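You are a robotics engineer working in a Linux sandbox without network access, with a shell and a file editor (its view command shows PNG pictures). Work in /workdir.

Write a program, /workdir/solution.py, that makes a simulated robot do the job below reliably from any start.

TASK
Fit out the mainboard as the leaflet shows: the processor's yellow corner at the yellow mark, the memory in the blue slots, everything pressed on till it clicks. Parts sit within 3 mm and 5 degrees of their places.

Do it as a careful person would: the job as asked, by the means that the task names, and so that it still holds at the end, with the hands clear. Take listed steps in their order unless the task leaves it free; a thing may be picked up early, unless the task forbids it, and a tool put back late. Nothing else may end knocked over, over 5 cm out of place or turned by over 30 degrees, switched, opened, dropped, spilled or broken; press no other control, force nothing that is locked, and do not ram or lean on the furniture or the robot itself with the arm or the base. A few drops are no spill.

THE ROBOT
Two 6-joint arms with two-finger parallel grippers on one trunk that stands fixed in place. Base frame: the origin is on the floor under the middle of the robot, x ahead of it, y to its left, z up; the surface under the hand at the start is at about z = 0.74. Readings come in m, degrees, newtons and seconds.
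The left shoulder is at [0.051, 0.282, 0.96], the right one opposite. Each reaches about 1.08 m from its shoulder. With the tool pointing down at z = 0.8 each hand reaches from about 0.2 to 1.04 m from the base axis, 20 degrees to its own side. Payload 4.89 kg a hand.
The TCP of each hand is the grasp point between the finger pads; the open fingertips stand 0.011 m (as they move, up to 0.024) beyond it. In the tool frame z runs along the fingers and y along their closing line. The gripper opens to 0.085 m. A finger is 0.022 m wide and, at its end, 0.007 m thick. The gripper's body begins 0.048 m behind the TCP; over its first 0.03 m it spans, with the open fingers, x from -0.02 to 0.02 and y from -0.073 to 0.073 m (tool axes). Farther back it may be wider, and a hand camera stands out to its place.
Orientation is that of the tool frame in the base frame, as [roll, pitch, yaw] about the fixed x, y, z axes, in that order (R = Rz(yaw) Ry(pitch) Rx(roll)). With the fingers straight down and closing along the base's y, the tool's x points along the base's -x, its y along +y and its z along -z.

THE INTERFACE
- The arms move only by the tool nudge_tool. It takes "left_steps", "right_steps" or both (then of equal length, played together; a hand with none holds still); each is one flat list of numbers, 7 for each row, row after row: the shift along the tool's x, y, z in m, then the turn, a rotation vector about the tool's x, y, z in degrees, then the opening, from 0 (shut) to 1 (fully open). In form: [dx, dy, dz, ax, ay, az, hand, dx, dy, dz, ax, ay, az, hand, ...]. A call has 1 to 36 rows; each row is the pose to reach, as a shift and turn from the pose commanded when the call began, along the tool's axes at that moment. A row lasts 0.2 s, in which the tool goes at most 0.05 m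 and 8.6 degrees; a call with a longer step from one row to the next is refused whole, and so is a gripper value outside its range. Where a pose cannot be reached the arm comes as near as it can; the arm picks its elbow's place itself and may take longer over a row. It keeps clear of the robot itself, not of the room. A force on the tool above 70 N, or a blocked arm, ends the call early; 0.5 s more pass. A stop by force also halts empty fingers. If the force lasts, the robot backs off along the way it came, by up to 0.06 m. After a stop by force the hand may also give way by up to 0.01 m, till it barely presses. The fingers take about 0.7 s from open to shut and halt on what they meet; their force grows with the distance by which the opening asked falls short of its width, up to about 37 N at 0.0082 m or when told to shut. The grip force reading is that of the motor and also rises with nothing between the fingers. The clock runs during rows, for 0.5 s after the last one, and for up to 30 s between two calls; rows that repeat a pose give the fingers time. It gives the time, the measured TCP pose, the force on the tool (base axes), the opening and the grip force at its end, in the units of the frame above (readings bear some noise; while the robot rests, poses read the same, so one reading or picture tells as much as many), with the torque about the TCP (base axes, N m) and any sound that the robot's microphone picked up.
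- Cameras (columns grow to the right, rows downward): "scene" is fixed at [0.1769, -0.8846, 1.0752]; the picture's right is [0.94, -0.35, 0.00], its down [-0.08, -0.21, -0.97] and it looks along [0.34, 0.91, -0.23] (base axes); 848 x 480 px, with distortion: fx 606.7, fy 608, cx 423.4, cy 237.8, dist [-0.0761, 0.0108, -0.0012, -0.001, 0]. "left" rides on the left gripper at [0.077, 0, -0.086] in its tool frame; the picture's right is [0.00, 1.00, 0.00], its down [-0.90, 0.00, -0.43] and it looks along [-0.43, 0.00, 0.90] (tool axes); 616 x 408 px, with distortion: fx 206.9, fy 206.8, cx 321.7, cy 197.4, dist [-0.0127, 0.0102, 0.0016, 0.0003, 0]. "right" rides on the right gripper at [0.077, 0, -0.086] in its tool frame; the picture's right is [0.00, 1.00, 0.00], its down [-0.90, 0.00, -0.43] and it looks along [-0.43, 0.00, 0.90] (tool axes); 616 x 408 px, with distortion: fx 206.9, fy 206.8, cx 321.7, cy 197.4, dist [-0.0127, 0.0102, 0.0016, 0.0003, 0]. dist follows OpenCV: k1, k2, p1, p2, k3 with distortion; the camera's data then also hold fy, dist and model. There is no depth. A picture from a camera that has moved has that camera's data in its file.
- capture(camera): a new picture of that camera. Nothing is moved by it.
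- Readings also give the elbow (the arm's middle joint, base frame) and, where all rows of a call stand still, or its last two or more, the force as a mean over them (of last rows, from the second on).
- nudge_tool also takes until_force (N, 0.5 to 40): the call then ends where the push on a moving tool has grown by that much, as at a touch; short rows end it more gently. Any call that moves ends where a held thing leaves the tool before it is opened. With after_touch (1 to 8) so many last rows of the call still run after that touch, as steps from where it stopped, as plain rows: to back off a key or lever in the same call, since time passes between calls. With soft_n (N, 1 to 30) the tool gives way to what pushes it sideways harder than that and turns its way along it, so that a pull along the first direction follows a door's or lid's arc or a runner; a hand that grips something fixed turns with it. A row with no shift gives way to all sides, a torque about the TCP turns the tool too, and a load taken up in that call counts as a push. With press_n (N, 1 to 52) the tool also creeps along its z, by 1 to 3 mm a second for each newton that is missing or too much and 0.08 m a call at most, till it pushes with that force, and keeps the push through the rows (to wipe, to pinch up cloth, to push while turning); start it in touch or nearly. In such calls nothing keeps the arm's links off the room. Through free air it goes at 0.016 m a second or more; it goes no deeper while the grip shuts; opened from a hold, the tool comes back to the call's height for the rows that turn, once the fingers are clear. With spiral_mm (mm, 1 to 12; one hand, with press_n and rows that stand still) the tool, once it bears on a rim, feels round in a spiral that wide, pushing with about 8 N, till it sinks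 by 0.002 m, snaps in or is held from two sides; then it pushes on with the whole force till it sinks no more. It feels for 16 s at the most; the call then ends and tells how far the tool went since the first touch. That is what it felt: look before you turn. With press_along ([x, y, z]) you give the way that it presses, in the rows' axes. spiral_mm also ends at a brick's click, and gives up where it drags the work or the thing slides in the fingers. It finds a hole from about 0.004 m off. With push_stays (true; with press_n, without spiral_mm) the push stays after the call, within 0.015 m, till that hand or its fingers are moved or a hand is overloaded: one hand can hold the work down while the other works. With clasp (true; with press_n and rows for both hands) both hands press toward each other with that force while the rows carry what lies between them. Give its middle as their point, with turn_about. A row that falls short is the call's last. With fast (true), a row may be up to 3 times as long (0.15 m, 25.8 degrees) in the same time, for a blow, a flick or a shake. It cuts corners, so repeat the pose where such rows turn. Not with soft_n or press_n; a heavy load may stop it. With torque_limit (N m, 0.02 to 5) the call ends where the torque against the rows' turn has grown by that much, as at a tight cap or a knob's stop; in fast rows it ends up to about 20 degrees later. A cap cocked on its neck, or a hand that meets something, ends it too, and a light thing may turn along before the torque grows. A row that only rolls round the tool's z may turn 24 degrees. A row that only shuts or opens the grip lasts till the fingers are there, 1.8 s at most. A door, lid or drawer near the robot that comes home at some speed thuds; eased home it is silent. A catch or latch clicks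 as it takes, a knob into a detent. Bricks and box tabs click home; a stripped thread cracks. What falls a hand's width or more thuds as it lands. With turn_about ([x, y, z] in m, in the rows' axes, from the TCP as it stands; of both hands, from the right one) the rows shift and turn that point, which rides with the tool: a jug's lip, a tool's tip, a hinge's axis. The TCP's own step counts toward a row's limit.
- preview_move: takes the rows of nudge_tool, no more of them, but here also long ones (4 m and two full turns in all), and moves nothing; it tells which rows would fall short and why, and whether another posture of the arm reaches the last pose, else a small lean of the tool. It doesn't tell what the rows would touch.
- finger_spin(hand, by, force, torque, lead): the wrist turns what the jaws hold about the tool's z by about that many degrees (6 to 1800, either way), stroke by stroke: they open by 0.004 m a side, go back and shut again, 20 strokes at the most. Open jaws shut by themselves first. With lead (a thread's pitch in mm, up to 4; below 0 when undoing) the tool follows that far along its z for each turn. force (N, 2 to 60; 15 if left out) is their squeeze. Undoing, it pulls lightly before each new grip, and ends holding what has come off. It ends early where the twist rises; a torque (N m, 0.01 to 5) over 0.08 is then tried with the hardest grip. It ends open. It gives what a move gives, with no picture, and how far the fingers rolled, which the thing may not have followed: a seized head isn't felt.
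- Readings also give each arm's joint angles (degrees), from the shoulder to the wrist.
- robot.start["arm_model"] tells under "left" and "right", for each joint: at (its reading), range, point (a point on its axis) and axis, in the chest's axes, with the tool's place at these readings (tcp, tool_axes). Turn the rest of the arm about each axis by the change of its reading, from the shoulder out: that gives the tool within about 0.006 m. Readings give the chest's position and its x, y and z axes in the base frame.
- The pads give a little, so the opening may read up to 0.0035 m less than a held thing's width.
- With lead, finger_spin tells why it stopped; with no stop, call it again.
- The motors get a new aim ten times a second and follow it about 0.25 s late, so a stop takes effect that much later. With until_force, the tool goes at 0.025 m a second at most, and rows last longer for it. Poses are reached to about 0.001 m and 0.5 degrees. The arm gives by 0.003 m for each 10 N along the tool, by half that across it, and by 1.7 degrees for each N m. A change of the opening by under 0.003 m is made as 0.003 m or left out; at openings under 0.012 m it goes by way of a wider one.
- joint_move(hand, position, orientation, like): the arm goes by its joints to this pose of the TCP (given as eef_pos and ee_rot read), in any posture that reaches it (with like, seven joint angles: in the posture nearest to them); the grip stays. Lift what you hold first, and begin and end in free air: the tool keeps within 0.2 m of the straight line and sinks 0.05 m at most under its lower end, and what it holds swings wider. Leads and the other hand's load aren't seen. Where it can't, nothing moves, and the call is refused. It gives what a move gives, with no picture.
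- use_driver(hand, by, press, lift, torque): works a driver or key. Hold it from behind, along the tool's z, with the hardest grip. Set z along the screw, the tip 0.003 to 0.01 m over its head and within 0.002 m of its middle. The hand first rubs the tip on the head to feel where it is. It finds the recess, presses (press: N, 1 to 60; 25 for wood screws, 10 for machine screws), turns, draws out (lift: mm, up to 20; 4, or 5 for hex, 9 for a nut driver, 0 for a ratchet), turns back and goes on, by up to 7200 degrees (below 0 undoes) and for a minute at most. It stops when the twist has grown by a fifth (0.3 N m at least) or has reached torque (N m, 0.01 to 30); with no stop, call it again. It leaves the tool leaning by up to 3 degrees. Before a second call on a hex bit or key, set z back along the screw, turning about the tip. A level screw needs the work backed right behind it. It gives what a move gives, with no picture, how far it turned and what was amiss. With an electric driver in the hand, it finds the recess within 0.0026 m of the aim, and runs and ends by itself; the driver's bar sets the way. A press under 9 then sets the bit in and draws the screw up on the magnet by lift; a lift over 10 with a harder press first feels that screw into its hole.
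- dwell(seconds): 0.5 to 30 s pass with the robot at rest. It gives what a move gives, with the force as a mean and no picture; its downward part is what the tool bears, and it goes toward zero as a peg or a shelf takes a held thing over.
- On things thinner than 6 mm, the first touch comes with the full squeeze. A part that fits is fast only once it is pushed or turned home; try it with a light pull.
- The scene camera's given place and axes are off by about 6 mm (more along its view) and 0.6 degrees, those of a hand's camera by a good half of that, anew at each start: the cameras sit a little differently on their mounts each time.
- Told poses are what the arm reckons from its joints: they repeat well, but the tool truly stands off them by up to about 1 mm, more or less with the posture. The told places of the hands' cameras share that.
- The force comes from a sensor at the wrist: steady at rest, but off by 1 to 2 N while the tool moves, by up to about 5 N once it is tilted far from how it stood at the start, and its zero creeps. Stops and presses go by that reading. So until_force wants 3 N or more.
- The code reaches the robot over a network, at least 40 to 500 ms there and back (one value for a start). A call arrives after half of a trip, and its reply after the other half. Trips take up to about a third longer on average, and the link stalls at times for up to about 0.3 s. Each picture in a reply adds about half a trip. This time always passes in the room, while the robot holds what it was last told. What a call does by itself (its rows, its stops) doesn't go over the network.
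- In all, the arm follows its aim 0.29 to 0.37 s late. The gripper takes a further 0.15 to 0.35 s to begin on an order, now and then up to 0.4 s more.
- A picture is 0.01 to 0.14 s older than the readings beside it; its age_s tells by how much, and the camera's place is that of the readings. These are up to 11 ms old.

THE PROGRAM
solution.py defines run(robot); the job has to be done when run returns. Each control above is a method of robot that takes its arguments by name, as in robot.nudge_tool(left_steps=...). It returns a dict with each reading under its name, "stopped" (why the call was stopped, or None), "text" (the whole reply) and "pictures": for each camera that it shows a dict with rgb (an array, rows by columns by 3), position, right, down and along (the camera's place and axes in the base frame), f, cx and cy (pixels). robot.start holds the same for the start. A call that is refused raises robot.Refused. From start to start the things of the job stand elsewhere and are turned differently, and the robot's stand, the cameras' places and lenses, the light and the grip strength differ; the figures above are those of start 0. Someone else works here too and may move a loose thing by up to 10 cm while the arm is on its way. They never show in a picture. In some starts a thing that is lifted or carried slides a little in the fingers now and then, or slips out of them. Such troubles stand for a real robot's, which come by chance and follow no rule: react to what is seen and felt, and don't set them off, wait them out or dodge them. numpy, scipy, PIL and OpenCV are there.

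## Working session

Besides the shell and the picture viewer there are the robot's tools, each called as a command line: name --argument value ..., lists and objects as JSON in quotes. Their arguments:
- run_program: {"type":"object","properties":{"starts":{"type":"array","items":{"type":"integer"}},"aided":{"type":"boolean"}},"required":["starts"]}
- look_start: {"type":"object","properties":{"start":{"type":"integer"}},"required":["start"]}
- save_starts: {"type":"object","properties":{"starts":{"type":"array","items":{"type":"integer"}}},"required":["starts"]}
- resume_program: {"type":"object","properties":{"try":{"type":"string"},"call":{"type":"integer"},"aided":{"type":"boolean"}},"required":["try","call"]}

Start 0 reads:
time: 0.0
left_eef_pos: [0.4989, 0.2554, 1.0714]
left_ee_rot: [180.0, 0.0, 180.0]
left_contact_force: [0.0, 0.0, 0.0]
left_moment: [0.0, 0.0, 0.0]
left_grip_width: 0.0852
left_gripper_force: 0.0
left_joint angles: [3.9, -4.9, 0.0, 105.2, 100.2, 90.0, 4.0]
left_elbow: [0.0231, 0.4159, 1.3828]
right_eef_pos: [0.626, -0.1256, 1.0405]
right_ee_rot: [-180.0, 0.1, 179.9]
right_contact_force: [0.0, 0.0, 0.0]
right_moment: [0.0, 0.0, 0.0]
right_grip_width: 0.0852
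right_gripper_force: 0.1
right_joint angles: [15.4, 19.2, 0.0, 82.5, 101.7, 90.0, 15.4]
right_elbow: [0.1933, -0.376, 1.361]
chest position: [0.0, -0.0001, 0.96]
chest axes: [[1.0, 0.0, 0.0], [0.0, 1.0, 0.0], [0.0, 0.0, 1.0]]
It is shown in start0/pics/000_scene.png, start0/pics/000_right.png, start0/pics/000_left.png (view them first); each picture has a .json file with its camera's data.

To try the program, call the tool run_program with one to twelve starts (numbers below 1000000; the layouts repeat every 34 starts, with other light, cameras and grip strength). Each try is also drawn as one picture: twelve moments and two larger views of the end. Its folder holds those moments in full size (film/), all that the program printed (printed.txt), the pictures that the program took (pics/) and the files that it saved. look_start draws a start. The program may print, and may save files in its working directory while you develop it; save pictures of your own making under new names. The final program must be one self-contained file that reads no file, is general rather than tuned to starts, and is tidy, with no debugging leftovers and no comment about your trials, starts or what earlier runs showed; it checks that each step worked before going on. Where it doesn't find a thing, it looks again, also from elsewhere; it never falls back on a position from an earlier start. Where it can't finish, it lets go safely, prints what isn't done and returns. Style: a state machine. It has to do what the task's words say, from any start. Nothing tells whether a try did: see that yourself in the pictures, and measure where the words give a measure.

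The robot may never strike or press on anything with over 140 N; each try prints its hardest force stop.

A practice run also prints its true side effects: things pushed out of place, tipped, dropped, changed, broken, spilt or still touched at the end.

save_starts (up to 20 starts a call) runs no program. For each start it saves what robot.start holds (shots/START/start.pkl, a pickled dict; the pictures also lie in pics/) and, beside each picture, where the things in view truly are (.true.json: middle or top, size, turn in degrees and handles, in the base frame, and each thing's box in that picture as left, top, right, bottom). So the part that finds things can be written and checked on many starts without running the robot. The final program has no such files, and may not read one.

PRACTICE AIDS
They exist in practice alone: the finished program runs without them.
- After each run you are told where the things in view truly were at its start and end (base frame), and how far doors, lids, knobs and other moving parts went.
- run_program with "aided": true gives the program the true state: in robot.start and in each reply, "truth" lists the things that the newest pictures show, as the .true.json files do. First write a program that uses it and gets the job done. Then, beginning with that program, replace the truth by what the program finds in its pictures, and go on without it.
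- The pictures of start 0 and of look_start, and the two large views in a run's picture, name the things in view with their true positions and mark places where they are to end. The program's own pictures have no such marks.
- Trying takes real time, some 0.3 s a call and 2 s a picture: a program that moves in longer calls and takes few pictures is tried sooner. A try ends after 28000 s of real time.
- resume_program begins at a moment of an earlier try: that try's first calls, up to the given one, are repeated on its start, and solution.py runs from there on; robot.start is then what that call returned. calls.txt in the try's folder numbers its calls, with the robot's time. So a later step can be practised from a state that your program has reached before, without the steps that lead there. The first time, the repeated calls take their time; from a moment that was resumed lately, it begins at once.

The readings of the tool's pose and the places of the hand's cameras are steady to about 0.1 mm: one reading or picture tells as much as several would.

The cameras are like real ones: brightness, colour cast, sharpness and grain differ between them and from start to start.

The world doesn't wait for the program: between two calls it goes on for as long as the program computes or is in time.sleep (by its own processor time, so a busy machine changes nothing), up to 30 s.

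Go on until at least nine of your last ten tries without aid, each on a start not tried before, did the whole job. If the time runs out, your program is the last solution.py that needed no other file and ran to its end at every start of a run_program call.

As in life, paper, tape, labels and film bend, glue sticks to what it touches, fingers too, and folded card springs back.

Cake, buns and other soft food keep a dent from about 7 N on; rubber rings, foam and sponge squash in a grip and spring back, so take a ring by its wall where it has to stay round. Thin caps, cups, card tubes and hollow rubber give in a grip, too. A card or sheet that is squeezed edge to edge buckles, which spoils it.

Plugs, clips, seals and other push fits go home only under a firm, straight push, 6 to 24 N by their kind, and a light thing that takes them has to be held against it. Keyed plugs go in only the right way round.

```bash
cd /workdir; ls -laR . | head -50; for f in start0/pics/*.json; do echo $f; cat $f; echo; done; nproc; free -g; python3 -c "import cv2, numpy, scipy; print(cv2.__version__, numpy.__version__, scipy.__version__)"
```

```text
.:
total 16
drwxr-xr-x  4 agent agent 4096 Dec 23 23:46 .
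drwxr-xr-x 22 root  root  4096 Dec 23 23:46 ..
drwxr-xr-x  2 agent agent 4096 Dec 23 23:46 pics
drwxr-xr-x  3 agent agent 4096 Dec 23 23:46 start0

./pics:
total 8
drwxr-xr-x 2 agent agent 4096 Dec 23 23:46 .
drwxr-xr-x 4 agent agent 4096 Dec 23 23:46 ..

./start0:
total 12
drwxr-xr-x 3 agent agent 4096 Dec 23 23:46 .
drwxr-xr-x 4 agent agent 4096 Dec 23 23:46 ..
drwxr-xr-x 2 agent agent 4096 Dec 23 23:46 pics

./start0/pics:
total 1444
drwxr-xr-x 2 agent agent   4096 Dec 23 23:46 .
drwxr-xr-x 3 agent agent   4096 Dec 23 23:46 ..
-rw-r--r-- 1 agent agent    273 Jan  1  1970 000_left.json
-rw-r--r-- 1 agent agent 407973 Jan  1  1970 000_left.png
-rw-r--r-- 1 agent agent    270 Jan  1  1970 000_right.json
-rw-r--r-- 1 agent agent 386926 Jan  1  1970 000_right.png
-rw-r--r-- 1 agent agent    278 Jan  1  1970 000_scene.json
-rw-r--r-- 1 agent agent 656389 Jan  1  1970 000_scene.png
start0/pics/000_left.json
{"position": [0.4217, 0.2554, 1.1584], "right": [-0.0007, 1.0, 0.0001], "down": [0.9031, 0.0006, 0.4294], "along": [0.4294, 0.0003, -0.9031], "f": 206.9, "cx": 321.7, "cy": 197.4, "fy": 206.8, "dist": [-0.0127, 0.0102, 0.0016, 0.0003, 0], "model": "radial", "age_s": 0.023}
start0/pics/000_right.json
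{"position": [0.549, -0.1256, 1.127], "right": [0.0013, 1.0, 0.0008], "down": [0.9024, -0.0016, 0.431], "along": [0.431, 0.0002, -0.9024], "f": 206.9, "cx": 321.7, "cy": 197.4, "fy": 206.8, "dist": [-0.0127, 0.0102, 0.0016, 0.0003, 0], "model": "radial", "age_s": 0.041}
start0/pics/000_scene.json
{"position": [0.1769, -0.8846, 1.0752], "right": [0.9374, -0.3482, 0.0], "down": [-0.0786, -0.2116, -0.9742], "along": [0.3392, 0.9132, -0.2257], "f": 606.7, "cx": 423.4, "cy": 237.8, "fy": 608.0, "dist": [-0.0761, 0.0108, -0.0012, -0.001, 0], "model": "radial", "age_s": 0.054}
2
               total        used        free      shared  buff/cache   available
Mem:               3           0           3           0           0           3
Swap:              0           0           0
4.12.0 2.3.5 1.16.1
```

View /workdir/start0/pics/000_scene.png

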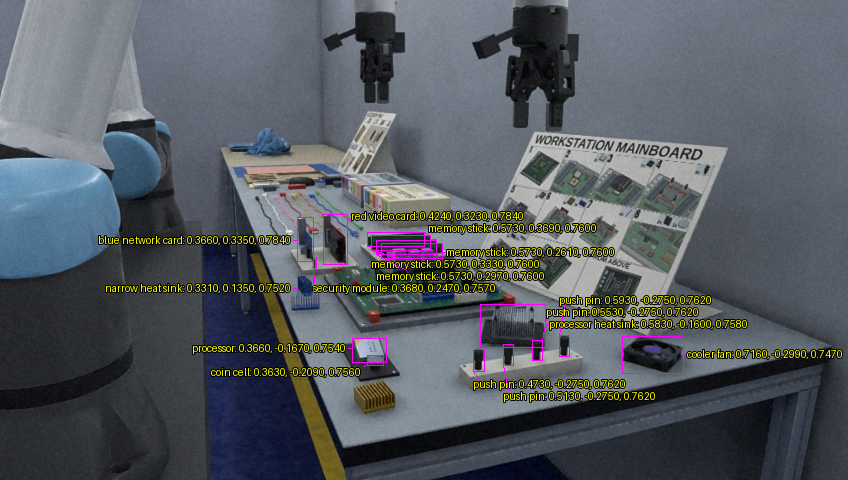

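View /workdir/start0/pics/000_right.png

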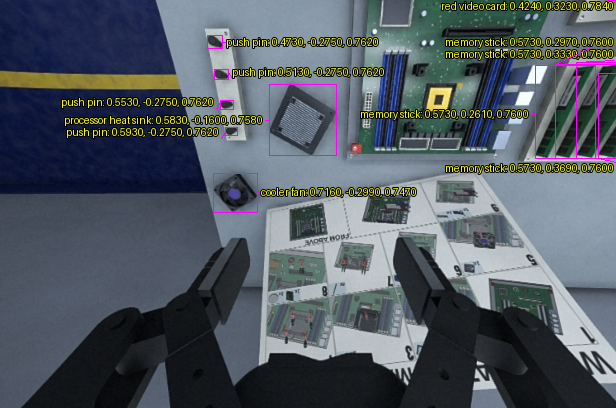

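View /workdir/start0/pics/000_left.png

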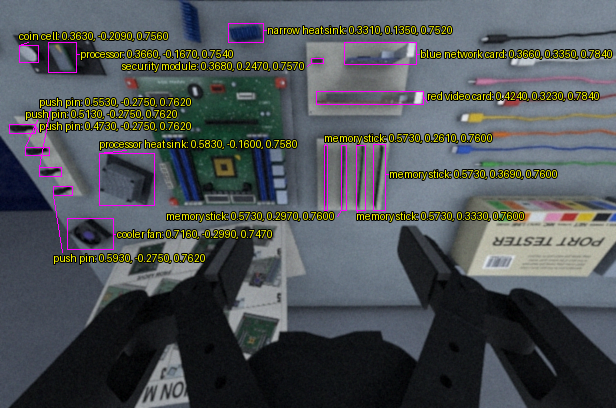

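save_starts --starts '[0,1,2,3,4,5,6,7,8,9,10,11,12,13,14,15,16,17,18,19]'

```text
shots/0: start.pkl, pics/000_scene.true.json, pics/000_right.true.json, pics/000_left.true.json
shots/1: start.pkl, pics/000_scene.true.json, pics/000_right.true.json, pics/000_left.true.json
shots/2: start.pkl, pics/000_scene.true.json, pics/000_right.true.json, pics/000_left.true.json
shots/3: start.pkl, pics/000_scene.true.json, pics/000_right.true.json, pics/000_left.true.json
shots/4: start.pkl, pics/000_scene.true.json, pics/000_right.true.json, pics/000_left.true.json
shots/5: start.pkl, pics/000_scene.true.json, pics/000_right.true.json, pics/000_left.true.json
shots/6: start.pkl, pics/000_scene.true.json, pics/000_right.true.json, pics/000_left.true.json
shots/7: start.pkl, pics/000_scene.true.json, pics/000_right.true.json, pics/000_left.true.json
shots/8: start.pkl, pics/000_scene.true.json, pics/000_right.true.json, pics/000_left.true.json
shots/9: start.pkl, pics/000_scene.true.json, pics/000_right.true.json, pics/000_left.true.json
shots/10: start.pkl, pics/000_scene.true.json, pics/000_right.true.json, pics/000_left.true.json
shots/11: start.pkl, pics/000_scene.true.json, pics/000_right.true.json, pics/000_left.true.json
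shots/12: start.pkl, pics/000_scene.true.json, pics/000_right.true.json, pics/000_left.true.json
shots/13: start.pkl, pics/000_scene.true.json, pics/000_right.true.json, pics/000_left.true.json
shots/14: start.pkl, pics/000_scene.true.json, pics/000_right.true.json, pics/000_left.true.json
shots/15: start.pkl, pics/000_scene.true.json, pics/000_right.true.json, pics/000_left.true.json
shots/16: start.pkl, pics/000_scene.true.json, pics/000_right.true.json, pics/000_left.true.json
shots/17: start.pkl, pics/000_scene.true.json, pics/000_right.true.json, pics/000_left.true.json
shots/18: start.pkl, pics/000_scene.true.json, pics/000_right.true.json, pics/000_left.true.json
shots/19: start.pkl, pics/000_scene.true.json, pics/000_right.true.json, pics/000_left.true.json
```

look_start --start 1

```text
time: 0.0
left_eef_pos: [0.6311, 0.3426, 1.0129]
left_ee_rot: [180.0, 0.1, 180.0]
left_contact_force: [0.0, 0.0, 0.0]
left_moment: [0.0, 0.0, 0.0]
left_grip_width: 0.0851
left_gripper_force: 0.1
left_joint angles: [-5.7, 11.9, 0.0, 96.1, 108.0, 90.0, -5.8]
left_elbow: [0.1481, 0.422, 1.3759]
right_eef_pos: [0.5288, -0.1858, 1.1044]
right_ee_rot: [180.0, 0.0, -180.0]
right_contact_force: [0.0, 0.0, 0.0]
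right_moment: [0.0, 0.0, 0.0]
right_grip_width: 0.0851
right_gripper_force: 0.1
right_joint angles: [11.7, 2.2, 0.0, 93.4, 95.6, 90.0, 11.7]
right_elbow: [0.075, -0.41, 1.3852]
chest position: [-0.0001, 0.0001, 0.9601]
chest axes: [[1.0, 0.0, 0.0], [0.0, 1.0, 0.0], [0.0, 0.0, 1.0]]
pictures: runs/002_start1/pics/000_scene.png, runs/002_start1/pics/000_right.png, runs/002_start1/pics/000_left.png
```

save_starts --starts '[20,21,22,23,24,25,26,27,28,29,30,31,32,33,34,35,36,37,38,39]'

```text
shots/20: start.pkl, pics/000_scene.true.json, pics/000_right.true.json, pics/000_left.true.json
shots/21: start.pkl, pics/000_scene.true.json, pics/000_right.true.json, pics/000_left.true.json
shots/22: start.pkl, pics/000_scene.true.json, pics/000_right.true.json, pics/000_left.true.json
shots/23: start.pkl, pics/000_scene.true.json, pics/000_right.true.json, pics/000_left.true.json
shots/24: start.pkl, pics/000_scene.true.json, pics/000_right.true.json, pics/000_left.true.json
shots/25: start.pkl, pics/000_scene.true.json, pics/000_right.true.json, pics/000_left.true.json
shots/26: start.pkl, pics/000_scene.true.json, pics/000_right.true.json, pics/000_left.true.json
shots/27: start.pkl, pics/000_scene.true.json, pics/000_right.true.json, pics/000_left.true.json
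shots/28: start.pkl, pics/000_scene.true.json, pics/000_right.true.json, pics/000_left.true.json
shots/29: start.pkl, pics/000_scene.true.json, pics/000_right.true.json, pics/000_left.true.json
shots/30: start.pkl, pics/000_scene.true.json, pics/000_right.true.json, pics/000_left.true.json
shots/31: start.pkl, pics/000_scene.true.json, pics/000_right.true.json, pics/000_left.true.json
shots/32: start.pkl, pics/000_scene.true.json, pics/000_right.true.json, pics/000_left.true.json
shots/33: start.pkl, pics/000_scene.true.json, pics/000_right.true.json, pics/000_left.true.json
shots/34: start.pkl, pics/000_scene.true.json, pics/000_right.true.json, pics/000_left.true.json
shots/35: start.pkl, pics/000_scene.true.json, pics/000_right.true.json, pics/000_left.true.json
shots/36: start.pkl, pics/000_scene.true.json, pics/000_right.true.json, pics/000_left.true.json
shots/37: start.pkl, pics/000_scene.true.json, pics/000_right.true.json, pics/000_left.true.json
shots/38: start.pkl, pics/000_scene.true.json, pics/000_right.true.json, pics/000_left.true.json
shots/39: start.pkl, pics/000_scene.true.json, pics/000_right.true.json, pics/000_left.true.json
```

```bash
cd /workdir; ls -R shots/0 runs; cat shots/0/pics/000_scene.true.json; echo; python3 -c "
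import pickle
d=pickle.load(open('shots/0/start.pkl','rb'))
for k,v in d.items():
    if k=='pictures':
        for c,p in v.items():
            print(c,{a:(b if a!='rgb' else b.shape) for a,b in p.items()})
    else: print(k,':',repr(v))
"
```

```text
runs:
002_start1

runs/002_start1:
pics

runs/002_start1/pics:
000_left.json
000_left.png
000_right.json
000_right.png
000_scene.json
000_scene.png

shots/0:
pics
start.pkl

shots/0/pics:
000_left.json
000_left.png
000_left.true.json
000_right.json
000_right.png
000_right.true.json
000_scene.json
000_scene.png
000_scene.true.json
{"time_s": 0.0, "things": [{"name": "processor", "centre": [0.366, -0.167, 0.754], "size": [0.038, 0.038, 0.004], "yaw": -91.0, "tilt": 24, "foot_top_z": [0.744, 0.763], "box": [352, 338, 386, 362]}, {"name": "processor heat sink", "centre": [0.583, -0.16, 0.758], "size": [0.088, 0.088, 0.036], "yaw": 150.0, "tilt": 0, "foot_top_z": [0.74, 0.776], "box": [480, 304, 545, 347]}, {"name": "coin cell", "centre": [0.363, -0.209, 0.756], "size": [0.02, 0.02, 0.003], "yaw": -90.0, "tilt": 0, "foot_top_z": [0.754, 0.757], "box": [367, 355, 383, 365]}, {"name": "push pin", "centre": [0.473, -0.275, 0.762], "size": [0.012, 0.012, 0.036], "yaw": -90.0, "tilt": 0, "foot_top_z": [0.744, 0.78], "box": [473, 349, 484, 371]}, {"name": "push pin", "centre": [0.513, -0.275, 0.762], "size": [0.012, 0.012, 0.036], "yaw": -90.0, "tilt": 0, "foot_top_z": [0.744, 0.78], "box": [503, 344, 513, 365]}, {"name": "push pin", "centre": [0.553, -0.275, 0.762], "size": [0.012, 0.012, 0.036], "yaw": -90.0, "tilt": 0, "foot_top_z": [0.744, 0.78], "box": [532, 340, 542, 360]}, {"name": "push pin", "centre": [0.593, -0.275, 0.762], "size": [0.012, 0.012, 0.036], "yaw": -90.0, "tilt": 0, "foot_top_z": [0.744, 0.78], "box": [559, 335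, 569, 356]}, {"name": "cooler fan", "centre": [0.716, -0.299, 0.747], "size": [0.06, 0.06, 0.015], "yaw": 120.0, "tilt": 0, "foot_top_z": [0.74, 0.755], "box": [622, 336, 683, 373]}, {"name": "memory stick", "centre": [0.573, 0.369, 0.76], "size": [0.004, 0.133, 0.031], "yaw": -90.0, "tilt": 0, "foot_top_z": [0.744, 0.775], "box": [367, 232, 424, 246]}, {"name": "memory stick", "centre": [0.573, 0.333, 0.76], "size": [0.004, 0.133, 0.031], "yaw": -90.0, "tilt": 0, "foot_top_z": [0.744, 0.775], "box": [371, 235, 430, 250]}, {"name": "memory stick", "centre": [0.573, 0.297, 0.76], "size": [0.004, 0.133, 0.031], "yaw": -90.0, "tilt": 0, "foot_top_z": [0.744, 0.775], "box": [376, 240, 436, 254]}, {"name": "memory stick", "centre": [0.573, 0.261, 0.76], "size": [0.004, 0.133, 0.031], "yaw": -90.0, "tilt": 0, "foot_top_z": [0.744, 0.775], "box": [381, 243, 442, 258]}, {"name": "red video card", "centre": [0.424, 0.323, 0.784], "size": [0.156, 0.016, 0.08], "yaw": -90.0, "tilt": 0, "foot_top_z": [0.744, 0.824], "box": [323, 214, 347, 264]}, {"name": "blue network card", "centre": [0.366, 0.335, 0.784], "size": [0.088, 0.016, 0.08], "yaw": -90.0, "tilt": 0, "foot_top_z": [0.744, 0.824], "box": [297, 217, 313, 261]}, {"name": "security module", "centre": [0.368, 0.247, 0.757], "size": [0.018, 0.006, 0.028], "yaw": -90.0, "tilt": 0, "foot_top_z": [0.743, 0.771], "box": [313, 257, 316, 269]}, {"name": "narrow heat sink", "centre": [0.331, 0.135, 0.752], "size": [0.044, 0.014, 0.024], "yaw": 97.0, "tilt": 0, "foot_top_z": [0.74, 0.764], "box": [297, 275, 313, 297]}]}
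stopped : None
text : 'time: 0.0\nleft_eef_pos: [0.4989, 0.2554, 1.0714]\nleft_ee_rot: [180.0, 0.0, 180.0]\nleft_contact_force: [0.0, 0.0, 0.0]\nleft_moment: [0.0, 0.0, 0.0]\nleft_grip_width: 0.0852\nleft_gripper_force: 0.0\nleft_joint angles: [3.9, -4.9, 0.0, 105.2, 100.2, 90.0, 4.0]\nleft_elbow: [0.0231, 0.4159, 1.3828]\nright_eef_pos: [0.626, -0.1256, 1.0405]\nright_ee_rot: [-180.0, 0.1, 179.9]\nright_contact_force: [0.0, 0.0, 0.0]\nright_moment: [0.0, 0.0, 0.0]\nright_grip_width: 0.0852\nright_gripper_force: 0.1\nright_joint angles: [15.4, 19.2, 0.0, 82.5, 101.7, 90.0, 15.4]\nright_elbow: [0.1933, -0.376, 1.361]\nchest position: [0.0, -0.0001, 0.96]\nchest axes: [[1.0, 0.0, 0.0], [0.0, 1.0, 0.0], [0.0, 0.0, 1.0]]'
time : 0.0
left_eef_pos : [0.4989, 0.2554, 1.0714]
left_ee_rot : [180.0, 0.0, 180.0]
left_contact_force : [0.0, 0.0, 0.0]
left_moment : [0.0, 0.0, 0.0]
left_grip_width : 0.0852
left_gripper_force : 0.0
left_joint angles : [3.9, -4.9, 0.0, 105.2, 100.2, 90.0, 4.0]
left_elbow : [0.0231, 0.4159, 1.3828]
right_eef_pos : [0.626, -0.1256, 1.0405]
right_ee_rot : [-180.0, 0.1, 179.9]
right_contact_force : [0.0, 0.0, 0.0]
right_moment : [0.0, 0.0, 0.0]
right_grip_width : 0.0852
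right_gripper_force : 0.1
right_joint angles : [15.4, 19.2, 0.0, 82.5, 101.7, 90.0, 15.4]
right_elbow : [0.1933, -0.376, 1.361]
chest position : [0.0, -0.0001, 0.96]
chest axes : [[1.0, 0.0, 0.0], [0.0, 1.0, 0.0], [0.0, 0.0, 1.0]]
scene {'position': array([ 0.1769, -0.8846,  1.0752]), 'right': array([ 0.9374, -0.3482,  0.    ]), 'down': array([-0.0786, -0.2116, -0.9742]), 'along': array([ 0.3392,  0.9132, -0.2257]), 'f': 606.7, 'cx': 423.4, 'cy': 237.8, 'fy': 608.0, 'dist': array([-0.0761,  0.0108, -0.0012, -0.001 ,  0.    ]), 'model': 'radial', 'age_s': 0.054, 'rgb': (480, 848, 3)}
right {'position': array([ 0.549 , -0.1256,  1.127 ]), 'right': array([1.3e-03, 1.0e+00, 8.0e-04]), 'down': array([ 0.9024, -0.0016,  0.431 ]), 'along': array([ 4.310e-01,  2.000e-04, -9.024e-01]), 'f': 206.9, 'cx': 321.7, 'cy': 197.4, 'fy': 206.8, 'dist': array([-0.0127,  0.0102,  0.0016,  0.0003,  0.    ]), 'model': 'radial', 'age_s': 0.041, 'rgb': (408, 616, 3)}
left {'position': array([0.4217, 0.2554, 1.1584]), 'right': array([-7.e-04,  1.e+00,  1.e-04]), 'down': array([9.031e-01, 6.000e-04, 4.294e-01]), 'along': array([ 4.294e-01,  3.000e-04, -9.031e-01]), 'f': 206.9, 'cx': 321.7, 'cy': 197.4, 'fy': 206.8, 'dist': array([-0.0127,  0.0102,  0.0016,  0.0003,  0.    ]), 'model': 'radial', 'age_s': 0.023, 'rgb': (408, 616, 3)}
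arm_model : {'left': {'at': [3.93, -4.92, 0.0, 105.19, 100.24, 89.97, 3.97], 'range': [[-170.0, 170.0], [-95.0, 112.0], [0.0, 0.0], [2.0, 164.0], [-66.0, 273.0], [-170.0, 170.0], [-175.0, 175.0]], 'point': [[0.06, 0.42, 0.0], [0.0505, 0.2823, 0.0], [0.0505, 0.2823, 0.0], [0.0232, 0.4155, 0.4234], [0.408, 0.3891, 0.3535], [0.3993, 0.2624, 0.3535], [0.499, 0.2555, 0.2535]], 'axis': [[0.0, 0.0, -1.0], [0.0686, 0.9976, 0.0], [0.0, 0.0, 0.0], [0.0686, 0.9976, 0.0], [-0.0686, -0.9976, 0.0], [0.9976, -0.0686, -0.0006], [0.0006, 0.0005, 1.0]], 'slides': [False, False, False, False, False, False, False], 'tcp': [0.4989, 0.2554, 0.1114], 'tool_axes': [[-1.0, -0.0006, 0.0006], [-0.0006, 1.0, -0.0005], [-0.0006, -0.0005, -1.0]]}, 'right': {'at': [15.36, 19.17, 0.0, 82.47, 101.72, 90.0, 15.44], 'range': [[-170.0, 170.0], [-95.0, 112.0], [0.0, 0.0], [2.0, 164.0], [-66.0, 273.0], [-170.0, 170.0], [-175.0, 175.0]], 'point': [[0.06, -0.42, 0.0], [0.0235, -0.2869, 0.0], [0.0235, -0.2869, 0.0], [0.1927, -0.3763, 0.4014], [0.5629, -0.2746, 0.3223], [0.5293, -0.1521, 0.3223], [0.6259, -0.1256, 0.2225]], 'axis': [[0.0, 0.0, 1.0], [-0.2648, 0.9643, 0.0], [0.0, 0.0, 0.0], [-0.2648, 0.9643, 0.0], [0.2648, -0.9643, 0.0], [-0.9643, -0.2648, -0.0013], [0.0012, 0.0003, -1.0]], 'slides': [False, False, False, False, False, False, False], 'tcp': [0.626, -0.1256, 0.0804], 'tool_axes': [[-1.0, 0.0015, -0.0012], [0.0015, 1.0, 0.0003], [0.0012, 0.0003, -1.0]]}}
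```

View /workdir/runs/002_start1/pics/000_scene.png

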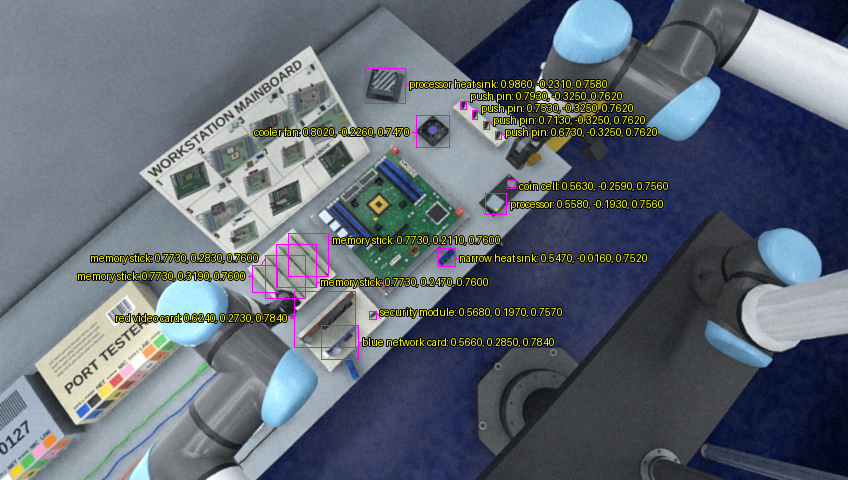

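```bash
cd /workdir; mkdir -p dev; cat > dev/tab.py <<'E'
import json,pickle,sys
for s in range(40):
    d=pickle.load(open(f'shots/{s}/start.pkl','rb'))
    T={}
    for c in ['scene','left','right']:
        for t in json.load(open(f'shots/{s}/pics/000_{c}.true.json'))['things']:
            T[(t['name'],tuple(t['centre']))]=t
    print('==',s,'L',d['left_eef_pos'],'R',d['right_eef_pos'],'cam',d['pictures']['scene']['position'],d['pictures']['scene']['rgb'].shape,'f',d['pictures']['left']['f'],d['pictures']['left']['rgb'].shape)
    seen=set()
    o=''
    for (n,c),t in sorted(T.items()):
        if n in seen: continue
        seen.add(n)
        o+=f" | {n[:12]} {c[0]:.3f},{c[1]:.3f},{c[2]:.3f} y{t['yaw']:.0f} t{t['tilt']}"
    if s<8: print(o)
E
python3 dev/tab.py
```

```text
== 0 L [0.4989, 0.2554, 1.0714] R [0.626, -0.1256, 1.0405] cam [ 0.1769 -0.8846  1.0752] (480, 848, 3) f 206.9 (408, 616, 3)
 | blue network 0.366,0.335,0.784 y-90 t0 | coin cell 0.363,-0.209,0.756 y-90 t0 | cooler fan 0.716,-0.299,0.747 y120 t0 | memory stick 0.573,0.261,0.760 y-90 t0 | narrow heat  0.331,0.135,0.752 y97 t0 | processor 0.366,-0.167,0.754 y-91 t24 | processor he 0.583,-0.160,0.758 y150 t0 | push pin 0.473,-0.275,0.762 y-90 t0 | red video ca 0.424,0.323,0.784 y-90 t0 | security mod 0.368,0.247,0.757 y-90 t0
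== 1 L [0.6311, 0.3426, 1.0129] R [0.5288, -0.1858, 1.1044] cam [0.4158 0.2045 1.8018] (480, 848, 3) f 206.9 (408, 616, 3)
 | blue network 0.566,0.285,0.784 y-90 t0 | coin cell 0.563,-0.259,0.756 y-90 t0 | cooler fan 0.802,-0.226,0.747 y1 t0 | memory stick 0.773,0.211,0.760 y-90 t0 | narrow heat  0.547,-0.016,0.752 y91 t0 | processor 0.558,-0.193,0.756 y-82 t0 | processor he 0.986,-0.231,0.758 y-56 t0 | push pin 0.673,-0.325,0.762 y-90 t0 | red video ca 0.624,0.273,0.784 y-90 t0 | security mod 0.568,0.197,0.757 y-90 t0
== 2 L [0.6313, 0.2164, 1.08] R [0.5146, -0.2217, 1.0491] cam [0.2846 0.0623 1.7565] (480, 848, 3) f 206.9 (408, 616, 3)
 | blue network 0.466,0.285,0.784 y-90 t0 | coin cell 0.459,-0.262,0.756 y-89 t0 | cooler fan 0.789,-0.209,0.747 y-115 t0 | memory stick 0.673,0.211,0.760 y-90 t0 | narrow heat  0.405,0.137,0.752 y-113 t0 | processor 0.463,-0.199,0.756 y-90 t0 | processor he 0.575,-0.191,0.758 y123 t0 | push pin 0.573,-0.325,0.762 y-90 t0 | red video ca 0.524,0.273,0.784 y-90 t0 | security mod 0.468,0.197,0.757 y-90 t0
== 3 L [0.6725, 0.3377, 1.0371] R [0.6902, -0.2317, 1.0118] cam [ 0.3628 -0.0216  1.7705] (480, 848, 3) f 206.9 (408, 616, 3)
 | blue network 0.466,0.335,0.784 y-90 t0 | coin cell 0.463,-0.209,0.756 y-90 t0 | cooler fan 0.706,-0.168,0.747 y77 t0 | memory stick 0.673,0.261,0.760 y-90 t0 | narrow heat  0.441,0.078,0.752 y-36 t0 | processor 0.456,-0.148,0.756 y-87 t0 | processor he 0.571,-0.140,0.758 y65 t0 | push pin 0.573,-0.275,0.762 y-90 t0 | red video ca 0.524,0.323,0.784 y-90 t0 | security mod 0.468,0.247,0.757 y-90 t0
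== 4 L [0.5699, 0.3201, 1.1039] R [0.5737, -0.2352, 1.0116] cam [0.3257 0.0179 1.8436] (480, 848, 3) f 206.9 (408, 616, 3)
 | blue network 0.416,0.335,0.784 y-90 t0 | coin cell 0.413,-0.209,0.756 y-90 t0 | cooler fan 0.735,-0.249,0.747 y143 t0 | memory stick 0.623,0.261,0.760 y-90 t0 | narrow heat  0.364,0.217,0.752 y117 t0 | processor 0.412,-0.149,0.756 y-84 t0 | processor he 0.572,-0.141,0.758 y101 t0 | push pin 0.523,-0.275,0.762 y-90 t0 | red video ca 0.474,0.323,0.784 y-90 t0 | security mod 0.418,0.247,0.757 y-90 t0
== 5 L [0.5539, 0.0859, 0.9964] R [0.6033, -0.3725, 1.0125] cam [ 0.4307 -0.1091  1.8356] (480, 848, 3) f 206.9 (408, 616, 3)
 | blue network 0.516,0.185,0.784 y-90 t0 | coin cell 0.509,-0.359,0.756 y-96 t0 | cooler fan 0.902,-0.356,0.747 y-53 t0 | memory stick 0.723,0.111,0.760 y-90 t0 | narrow heat  0.835,0.009,0.752 y-61 t0 | processor 0.516,-0.306,0.756 y-92 t0 | processor he 0.787,-0.286,0.758 y108 t0 | push pin 0.623,-0.425,0.762 y-90 t0 | red video ca 0.574,0.173,0.784 y-90 t0 | security mod 0.518,0.097,0.757 y-90 t0
== 6 L [0.655, 0.1734, 1.0161] R [0.543, -0.3715, 0.9997] cam [ 0.4177 -0.0394  1.8701] (480, 848, 3) f 206.9 (408, 616, 3)
 | blue network 0.516,0.185,0.784 y-90 t0 | coin cell 0.513,-0.359,0.756 y-90 t0 | cooler fan 0.784,-0.305,0.747 y163 t0 | memory stick 0.723,0.111,0.760 y-90 t0 | narrow heat  0.496,-0.026,0.752 y26 t0 | processor 0.509,-0.295,0.756 y-81 t0 | processor he 0.656,-0.287,0.758 y-97 t0 | push pin 0.623,-0.425,0.762 y-90 t0 | red video ca 0.574,0.173,0.784 y-90 t0 | security mod 0.518,0.097,0.757 y-90 t0
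== 7 L [0.53, 0.3448, 1.0926] R [0.5507, -0.1021, 1.0168] cam [0.1863 0.1057 1.7583] (480, 848, 3) f 206.9 (408, 616, 3)
 | blue network 0.416,0.335,0.784 y-90 t0 | coin cell 0.413,-0.209,0.756 y-90 t0 | cooler fan 0.418,-0.303,0.747 y133 t0 | memory stick 0.623,0.261,0.760 y-90 t0 | narrow heat  0.363,0.255,0.752 y62 t0 | processor 0.412,-0.149,0.756 y-88 t0 | processor he 0.564,-0.155,0.758 y4 t0 | push pin 0.523,-0.275,0.762 y-90 t0 | red video ca 0.474,0.323,0.784 y-90 t0 | security mod 0.418,0.247,0.757 y-90 t0
== 8 L [0.5257, 0.1935, 1.0955] R [0.5184, -0.2988, 1.1012] cam [ 0.1335 -0.0992  1.73  ] (480, 848, 3) f 206.9 (408, 616, 3)
== 9 L [0.681, 0.2865, 1.0135] R [0.6549, -0.3259, 1.0297] cam [0.308  0.0503 1.7447] (480, 848, 3) f 206.9 (408, 616, 3)
== 10 L [0.603, 0.2263, 1.0596] R [0.6991, -0.3534, 1.0189] cam [0.2698 0.0286 1.8366] (480, 848, 3) f 206.9 (408, 616, 3)
== 11 L [0.5352, 0.1684, 1.0207] R [0.6669, -0.3568, 1.0459] cam [ 0.4628 -0.0361  1.7814] (480, 848, 3) f 206.9 (408, 616, 3)
== 12 L [0.5189, 0.2118, 1.038] R [0.6797, -0.3154, 1.0639] cam [ 0.3131 -0.096   1.7545] (480, 848, 3) f 206.9 (408, 616, 3)
== 13 L [0.6303, 0.2725, 1.0052] R [0.5347, -0.1708, 1.0906] cam [0.4838 0.1881 1.7763] (480, 848, 3) f 206.9 (408, 616, 3)
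== 14 L [0.6681, 0.4071, 1.0292] R [0.5428, -0.1412, 1.0505] cam [ 0.0142 -0.6743  1.1605] (480, 848, 3) f 206.9 (408, 616, 3)
== 15 L [0.5928, 0.3103, 1.0777] R [0.5863, -0.2752, 1.0354] cam [0.1814 0.7182 1.3498] (480, 848, 3) f 206.9 (408, 616, 3)
== 16 L [0.6917, 0.3267, 1.0009] R [0.5144, -0.2225, 1.0928] cam [ 0.0824 -0.0426  1.7918] (480, 848, 3) f 206.9 (408, 616, 3)
== 17 L [0.6604, 0.3124, 1.0902] R [0.6152, -0.2516, 1.0285] cam [0.3578 0.0203 1.7859] (480, 848, 3) f 206.9 (408, 616, 3)
== 18 L [0.5561, 0.4107, 1.0018] R [0.5642, -0.2001, 1.0338] cam [ 0.5003 -0.011   1.769 ] (480, 848, 3) f 206.9 (408, 616, 3)
== 19 L [0.5503, 0.1065, 1.0173] R [0.5713, -0.283, 1.0891] cam [ 0.2366 -0.0844  1.7538] (480, 848, 3) f 206.9 (408, 616, 3)
== 20 L [0.6399, 0.3694, 1.0073] R [0.6034, -0.0909, 0.9983] cam [0.2872 0.2012 1.8178] (480, 848, 3) f 206.9 (408, 616, 3)
== 21 L [0.6008, 0.2444, 1.0524] R [0.534, -0.1704, 1.0357] cam [0.2746 0.088  1.8538] (480, 848, 3) f 206.9 (408, 616, 3)
== 22 L [0.5556, 0.0715, 1.0372] R [0.6379, -0.4926, 0.9988] cam [ 0.0737 -0.0562  1.7555] (480, 848, 3) f 206.9 (408, 616, 3)
== 23 L [0.5331, 0.1741, 1.0236] R [0.696, -0.3645, 1.0292] cam [ 0.2669 -0.2414  1.7986] (480, 848, 3) f 206.9 (408, 616, 3)
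== 24 L [0.5365, 0.2824, 1.0683] R [0.5517, -0.099, 1.0294] cam [0.2321 0.1414 1.7341] (480, 848, 3) f 206.9 (408, 616, 3)
== 25 L [0.5592, 0.0397, 1.0814] R [0.5399, -0.469, 1.0394] cam [ 0.351  -0.2872  1.7645] (480, 848, 3) f 206.9 (408, 616, 3)
== 26 L [0.5642, 0.437, 0.9986] R [0.5492, -0.1108, 1.0574] cam [0.3156 0.1582 1.7821] (480, 848, 3) f 206.9 (408, 616, 3)
== 27 L [0.6267, 0.3219, 1.0299] R [0.5853, -0.189, 1.1051] cam [0.2939 0.1489 1.8231] (480, 848, 3) f 206.9 (408, 616, 3)
== 28 L [0.6091, 0.2855, 1.0615] R [0.5659, -0.2173, 1.074] cam [0.0898 0.1022 2.1284] (480, 848, 3) f 206.9 (408, 616, 3)
== 29 L [0.6265, 0.2827, 1.0621] R [0.5823, -0.2141, 1.0757] cam [ 2.851e-01 -9.000e-04  1.814e+00] (480, 848, 3) f 206.9 (408, 616, 3)
== 30 L [0.5957, 0.1489, 1.0927] R [0.6345, -0.2748, 1.1025] cam [ 0.2754 -0.0286  1.7387] (480, 848, 3) f 206.9 (408, 616, 3)
== 31 L [0.5396, 0.1511, 1.0412] R [0.5476, -0.301, 1.0538] cam [ 0.2272 -0.0324  1.7682] (480, 848, 3) f 206.9 (408, 616, 3)
== 32 L [0.5451, 0.1317, 1.1005] R [0.6142, -0.3957, 0.9978] cam [ 0.3065 -0.1368  1.8512] (480, 848, 3) f 206.9 (408, 616, 3)
== 33 L [0.5468, 0.1234, 1.0615] R [0.5153, -0.3283, 1.0609] cam [ 0.186  -0.0128  1.799 ] (480, 848, 3) f 206.9 (408, 616, 3)
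== 34 L [0.6642, 0.3483, 1.0775] R [0.707, -0.2713, 1.0221] cam [ 0.0529 -1.0317  1.5989] (480, 848, 3) f 206.9 (408, 616, 3)
== 35 L [0.5783, 0.2947, 1.006] R [0.5478, -0.1175, 1.091] cam [0.4489 0.1263 1.8267] (480, 848, 3) f 206.9 (408, 616, 3)
== 36 L [0.6283, 0.2535, 1.0395] R [0.7192, -0.3437, 1.0206] cam [ 0.4189 -0.1382  1.7803] (480, 848, 3) f 206.9 (408, 616, 3)
== 37 L [0.688, 0.357, 1.0448] R [0.6498, -0.1358, 1.028] cam [0.2667 0.1701 1.7381] (480, 848, 3) f 206.9 (408, 616, 3)
== 38 L [0.674, 0.4325, 1.0567] R [0.584, -0.1296, 1.055] cam [0.2075 0.1968 1.8153] (480, 848, 3) f 206.9 (408, 616, 3)
== 39 L [0.659, 0.2284, 1.0428] R [0.6008, -0.3091, 1.0312] cam [ 0.2547 -0.0548  1.781 ] (480, 848, 3) f 206.9 (408, 616, 3)
```

```bash
cd /workdir; cat > dev/tab.py <<'E'
import json,pickle,sys
import numpy as np
def truth(s):
    T={}
    for c in ['scene','left','right']:
        for t in json.load(open(f'shots/{s}/pics/000_{c}.true.json'))['things']:
            T[(t['name'],tuple(t['centre']))]=t
    return [t for k,t in sorted(T.items())]
if __name__=='__main__':
  for s in range(40):
    T=truth(s)
    g=lambda n:[t for t in T if t['name']==n]
    r=g('red video card')
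    o=np.array(r[0]['centre'][:2])-[0.424,0.323] if r else np.array(g('blue network card')[0]['centre'][:2])-[0.366,0.335]
    out=f'{s:2d} n{len(T)} off {o[0]:.2f},{o[1]:.2f}'
    for n in ['processor','coin cell','processor heat sink','cooler fan','narrow heat sink']:
        for t in g(n):
            c=np.array(t['centre'][:2])-o
            out+=f" |{c[0]:.3f},{c[1]:.3f} y{t['yaw']:.0f}"+(f" T{t['tilt']}" if t['tilt'] else '')
    print(out)
  from collections import Counter
  C=Counter()
  for s in range(40):
    T=truth(s)
    g=lambda n:[t for t in T if t['name']==n]
    r=g('red video card')
    o=np.array(r[0]['centre'][:2])-[0.424,0.323] if r else np.array(g('blue network card')[0]['centre'][:2])-[0.366,0.335]
    for t in T:
        if t['name'] in ['processor','coin cell','processor heat sink','cooler fan','narrow heat sink']: C[(t['name'],tuple(t['size']))]+=1
        else: C[(t['name'],tuple(t['size']),tuple(np.round(np.array(t['centre'][:2])-o,3).tolist()),t['yaw'],t['tilt'])]+=1
  for k in sorted(C): print(k,C[k])
E
python3 dev/tab.py
```

```text
 0 n16 off 0.00,0.00 |0.366,-0.167 y-91 T24 |0.363,-0.209 y-90 |0.583,-0.160 y150 |0.716,-0.299 y120 |0.331,0.135 y97
 1 n16 off 0.20,-0.05 |0.358,-0.143 y-82 |0.363,-0.209 y-90 |0.786,-0.181 y-56 |0.602,-0.176 y1 |0.347,0.034 y91
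 2 n16 off 0.10,-0.05 |0.363,-0.149 y-90 |0.359,-0.212 y-89 |0.475,-0.141 y123 |0.689,-0.159 y-115 |0.305,0.187 y-113
 3 n16 off 0.10,0.00 |0.356,-0.148 y-87 |0.363,-0.209 y-90 |0.471,-0.140 y65 |0.606,-0.168 y77 |0.341,0.078 y-36
 4 n16 off 0.05,0.00 |0.362,-0.149 y-84 |0.363,-0.209 y-90 |0.522,-0.141 y101 |0.685,-0.249 y143 |0.314,0.217 y117
 5 n16 off 0.15,-0.15 |0.366,-0.156 y-92 |0.359,-0.209 y-96 |0.637,-0.136 y108 |0.752,-0.206 y-53 |0.685,0.159 y-61
 6 n16 off 0.15,-0.15 |0.359,-0.145 y-81 |0.363,-0.209 y-90 |0.506,-0.137 y-97 |0.634,-0.155 y163 |0.346,0.124 y26
 7 n16 off 0.05,0.00 |0.362,-0.149 y-88 |0.363,-0.209 y-90 |0.514,-0.155 y4 |0.368,-0.303 y133 |0.313,0.255 y62
 8 n16 off 0.05,-0.05 |0.358,-0.154 y-79 |0.362,-0.206 y-86 |0.470,-0.147 y-91 |0.582,-0.136 y163 |0.336,0.034 y40
 9 n16 off 0.15,0.00 |0.358,-0.153 y-86 |0.363,-0.209 y-90 |0.533,-0.182 y-101 |0.644,-0.154 y94 |0.316,0.327 y-21
10 n16 off 0.05,-0.05 |0.363,-0.149 y-90 |0.363,-0.209 y-90 |0.468,-0.134 y-103 |0.671,-0.145 y80 |0.350,0.162 y-137
11 n16 off 0.15,-0.10 |0.363,-0.149 y-90 |0.361,-0.197 y-97 T40 |0.576,-0.171 y-88 |0.465,-0.177 y-105 |0.348,-0.003 y132
12 n16 off 0.15,-0.10 |0.361,-0.160 y-84 |0.363,-0.209 y-90 |0.537,-0.150 y54 |0.663,-0.152 y-136 |0.411,-0.164 y-93
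13 n16 off 0.15,-0.10 |0.369,-0.150 y-97 |0.363,-0.209 y-90 |0.539,-0.164 y-166 |0.661,-0.192 y112 |0.369,0.130 y-89
14 n16 off 0.10,0.05 |0.360,-0.163 y-90 T30 |0.363,-0.209 y-90 |0.554,-0.142 y-144 |0.699,-0.277 y-8 |0.346,0.085 y-165
15 n16 off 0.10,0.00 |0.366,-0.150 y-88 |0.362,-0.197 y-100 T41 |0.547,-0.155 y-96 |0.752,-0.137 y105 |0.362,0.173 y-70
16 n16 off 0.00,0.00 |0.365,-0.153 y-107 |0.353,-0.208 y-91 T48 |0.675,-0.259 y95 |0.634,-0.111 y-180 |0.322,0.186 y-64
17 n16 off 0.10,-0.05 |0.366,-0.150 y-102 |0.337,-0.203 y-104 T25 |0.497,-0.142 y116 |0.646,-0.115 y-92 |0.378,0.446 y57
18 n16 off 0.20,0.05 |0.366,-0.159 y-91 |0.353,-0.207 y-100 T47 |0.499,-0.187 y24 |0.617,-0.157 y-180 |0.316,0.317 y33
19 n16 off 0.05,-0.10 |0.366,-0.163 y-91 T29 |0.363,-0.209 y-90 |0.482,-0.141 y-123 |0.610,-0.178 y-163 |0.527,0.213 y178
20 n16 off 0.10,0.00 |0.364,-0.152 y-86 |0.363,-0.209 y-90 |0.509,-0.158 y-103 |0.676,-0.200 y46 |0.397,0.463 y-174
21 n16 off 0.05,-0.05 |0.360,-0.144 y-71 |0.352,-0.210 y-93 T46 |0.590,-0.157 y-162 |0.692,-0.276 y151 |0.318,0.020 y104
22 n16 off 0.00,-0.15 |0.358,-0.164 y-94 T26 |0.360,-0.210 y-92 |0.458,-0.183 y-171 |0.559,-0.137 y-170 |0.352,0.019 y23
23 n16 off 0.00,-0.10 |0.368,-0.152 y-87 |0.363,-0.209 y-90 |0.519,-0.143 y109 |0.719,-0.199 y144 |0.353,0.117 y121
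24 n16 off 0.10,0.00 |0.363,-0.149 y-90 |0.363,-0.209 y-90 |0.476,-0.187 y136 |0.611,-0.148 y-74 |0.344,-0.072 y-115
25 n16 off 0.10,-0.15 |0.360,-0.157 y-93 |0.363,-0.209 y-90 |0.481,-0.153 y-125 |0.622,-0.166 y133 |0.322,-0.096 y93
26 n16 off 0.05,0.05 |0.362,-0.148 y-96 |0.363,-0.209 y-90 |0.535,-0.160 y82 |0.664,-0.150 y-150 |0.345,0.015 y-174
27 n16 off 0.20,0.05 |0.363,-0.149 y-90 |0.363,-0.209 y-90 |0.522,-0.155 y-16 |0.650,-0.199 y-41 |0.570,0.234 y-9
28 n16 off 0.10,-0.05 |0.362,-0.141 y-92 |0.363,-0.209 y-90 |0.570,-0.139 y-84 |0.719,-0.220 y19 |0.344,0.091 y113
29 n16 off 0.05,-0.10 |0.357,-0.154 y-84 |0.363,-0.209 y-90 |0.448,-0.143 y177 |0.740,-0.166 y-114 |0.592,0.209 y2
30 n16 off 0.20,-0.10 |0.364,-0.158 y-85 |0.363,-0.209 y-90 |0.491,-0.176 y-124 |0.677,-0.131 y-120 |0.315,0.090 y125
31 n16 off 0.15,-0.10 |0.363,-0.149 y-90 |0.363,-0.209 y-90 |0.714,-0.208 y-161 |0.370,-0.300 y-105 |0.357,0.175 y60
32 n16 off 0.20,-0.15 |0.363,-0.149 y-90 |0.363,-0.209 y-90 |0.489,-0.162 y-79 |0.721,-0.285 y137 |0.434,0.432 y13
33 n16 off 0.10,-0.15 |0.359,-0.142 y-87 |0.363,-0.209 y-90 |0.460,-0.197 y-173 |0.716,-0.248 y-35 |0.314,0.262 y-97
34 n16 off 0.00,0.00 |0.366,-0.167 y-91 T24 |0.363,-0.209 y-90 |0.583,-0.160 y150 |0.716,-0.299 y120 |0.331,0.135 y97
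35 n16 off 0.20,-0.05 |0.358,-0.143 y-82 |0.363,-0.209 y-90 |0.786,-0.181 y-56 |0.602,-0.176 y1 |0.347,0.034 y91
36 n16 off 0.10,-0.05 |0.363,-0.149 y-90 |0.359,-0.211 y-89 |0.475,-0.141 y123 |0.689,-0.158 y-115 |0.305,0.187 y-113
37 n16 off 0.10,0.00 |0.356,-0.148 y-87 |0.363,-0.209 y-90 |0.471,-0.140 y65 |0.606,-0.168 y77 |0.341,0.078 y-36
38 n16 off 0.05,0.00 |0.362,-0.149 y-84 |0.363,-0.209 y-90 |0.522,-0.141 y101 |0.685,-0.249 y143 |0.314,0.217 y117
39 n16 off 0.15,-0.15 |0.366,-0.156 y-92 |0.359,-0.209 y-96 |0.637,-0.136 y108 |0.752,-0.206 y-53 |0.685,0.159 y-61
('blue network card', (0.088, 0.016, 0.08), (0.366, 0.335), -90.0, 0) 40
('coin cell', (0.02, 0.02, 0.003)) 40
('cooler fan', (0.06, 0.06, 0.015)) 40
('memory stick', (0.004, 0.133, 0.031), (0.573, 0.261), -90.0, 0) 40
('memory stick', (0.004, 0.133, 0.031), (0.573, 0.297), -90.0, 0) 40
('memory stick', (0.004, 0.133, 0.031), (0.573, 0.333), -90.0, 0) 40
('memory stick', (0.004, 0.133, 0.031), (0.573, 0.369), -90.0, 0) 40
('narrow heat sink', (0.044, 0.014, 0.024)) 40
('processor', (0.038, 0.038, 0.004)) 40
('processor heat sink', (0.088, 0.088, 0.036)) 40
('push pin', (0.012, 0.012, 0.036), (0.473, -0.275), -90.0, 0) 40
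('push pin', (0.012, 0.012, 0.036), (0.513, -0.275), -90.0, 0) 40
('push pin', (0.012, 0.012, 0.036), (0.553, -0.275), -90.0, 0) 40
('push pin', (0.012, 0.012, 0.036), (0.593, -0.275), -90.0, 0) 40
('red video card', (0.156, 0.016, 0.08), (0.424, 0.323), -90.0, 0) 40
('security module', (0.018, 0.006, 0.028), (0.368, 0.247), -90.0, 0) 40
```

```bash
cd /workdir; cat > dev/crop.py <<'E'
import sys,cv2
f=sys.argv[1]; x0,y0,x1,y1=map(int,sys.argv[2:6]); k=float(sys.argv[6]); out=sys.argv[7] if len(sys.argv)>7 else '/tmp/c.png'
im=cv2.imread(f)[y0:y1,x0:x1]
cv2.imwrite(out,cv2.resize(im,None,fx=k,fy=k,interpolation=cv2.INTER_CUBIC))
E
python3 dev/crop.py shots/0/pics/000_scene.png 270 120 740 430 3 /tmp/a.png;python3 dev/crop.py shots/1/pics/000_scene.png 130 30 580 400 3 /tmp/b.png
```

```text
(no output)
```

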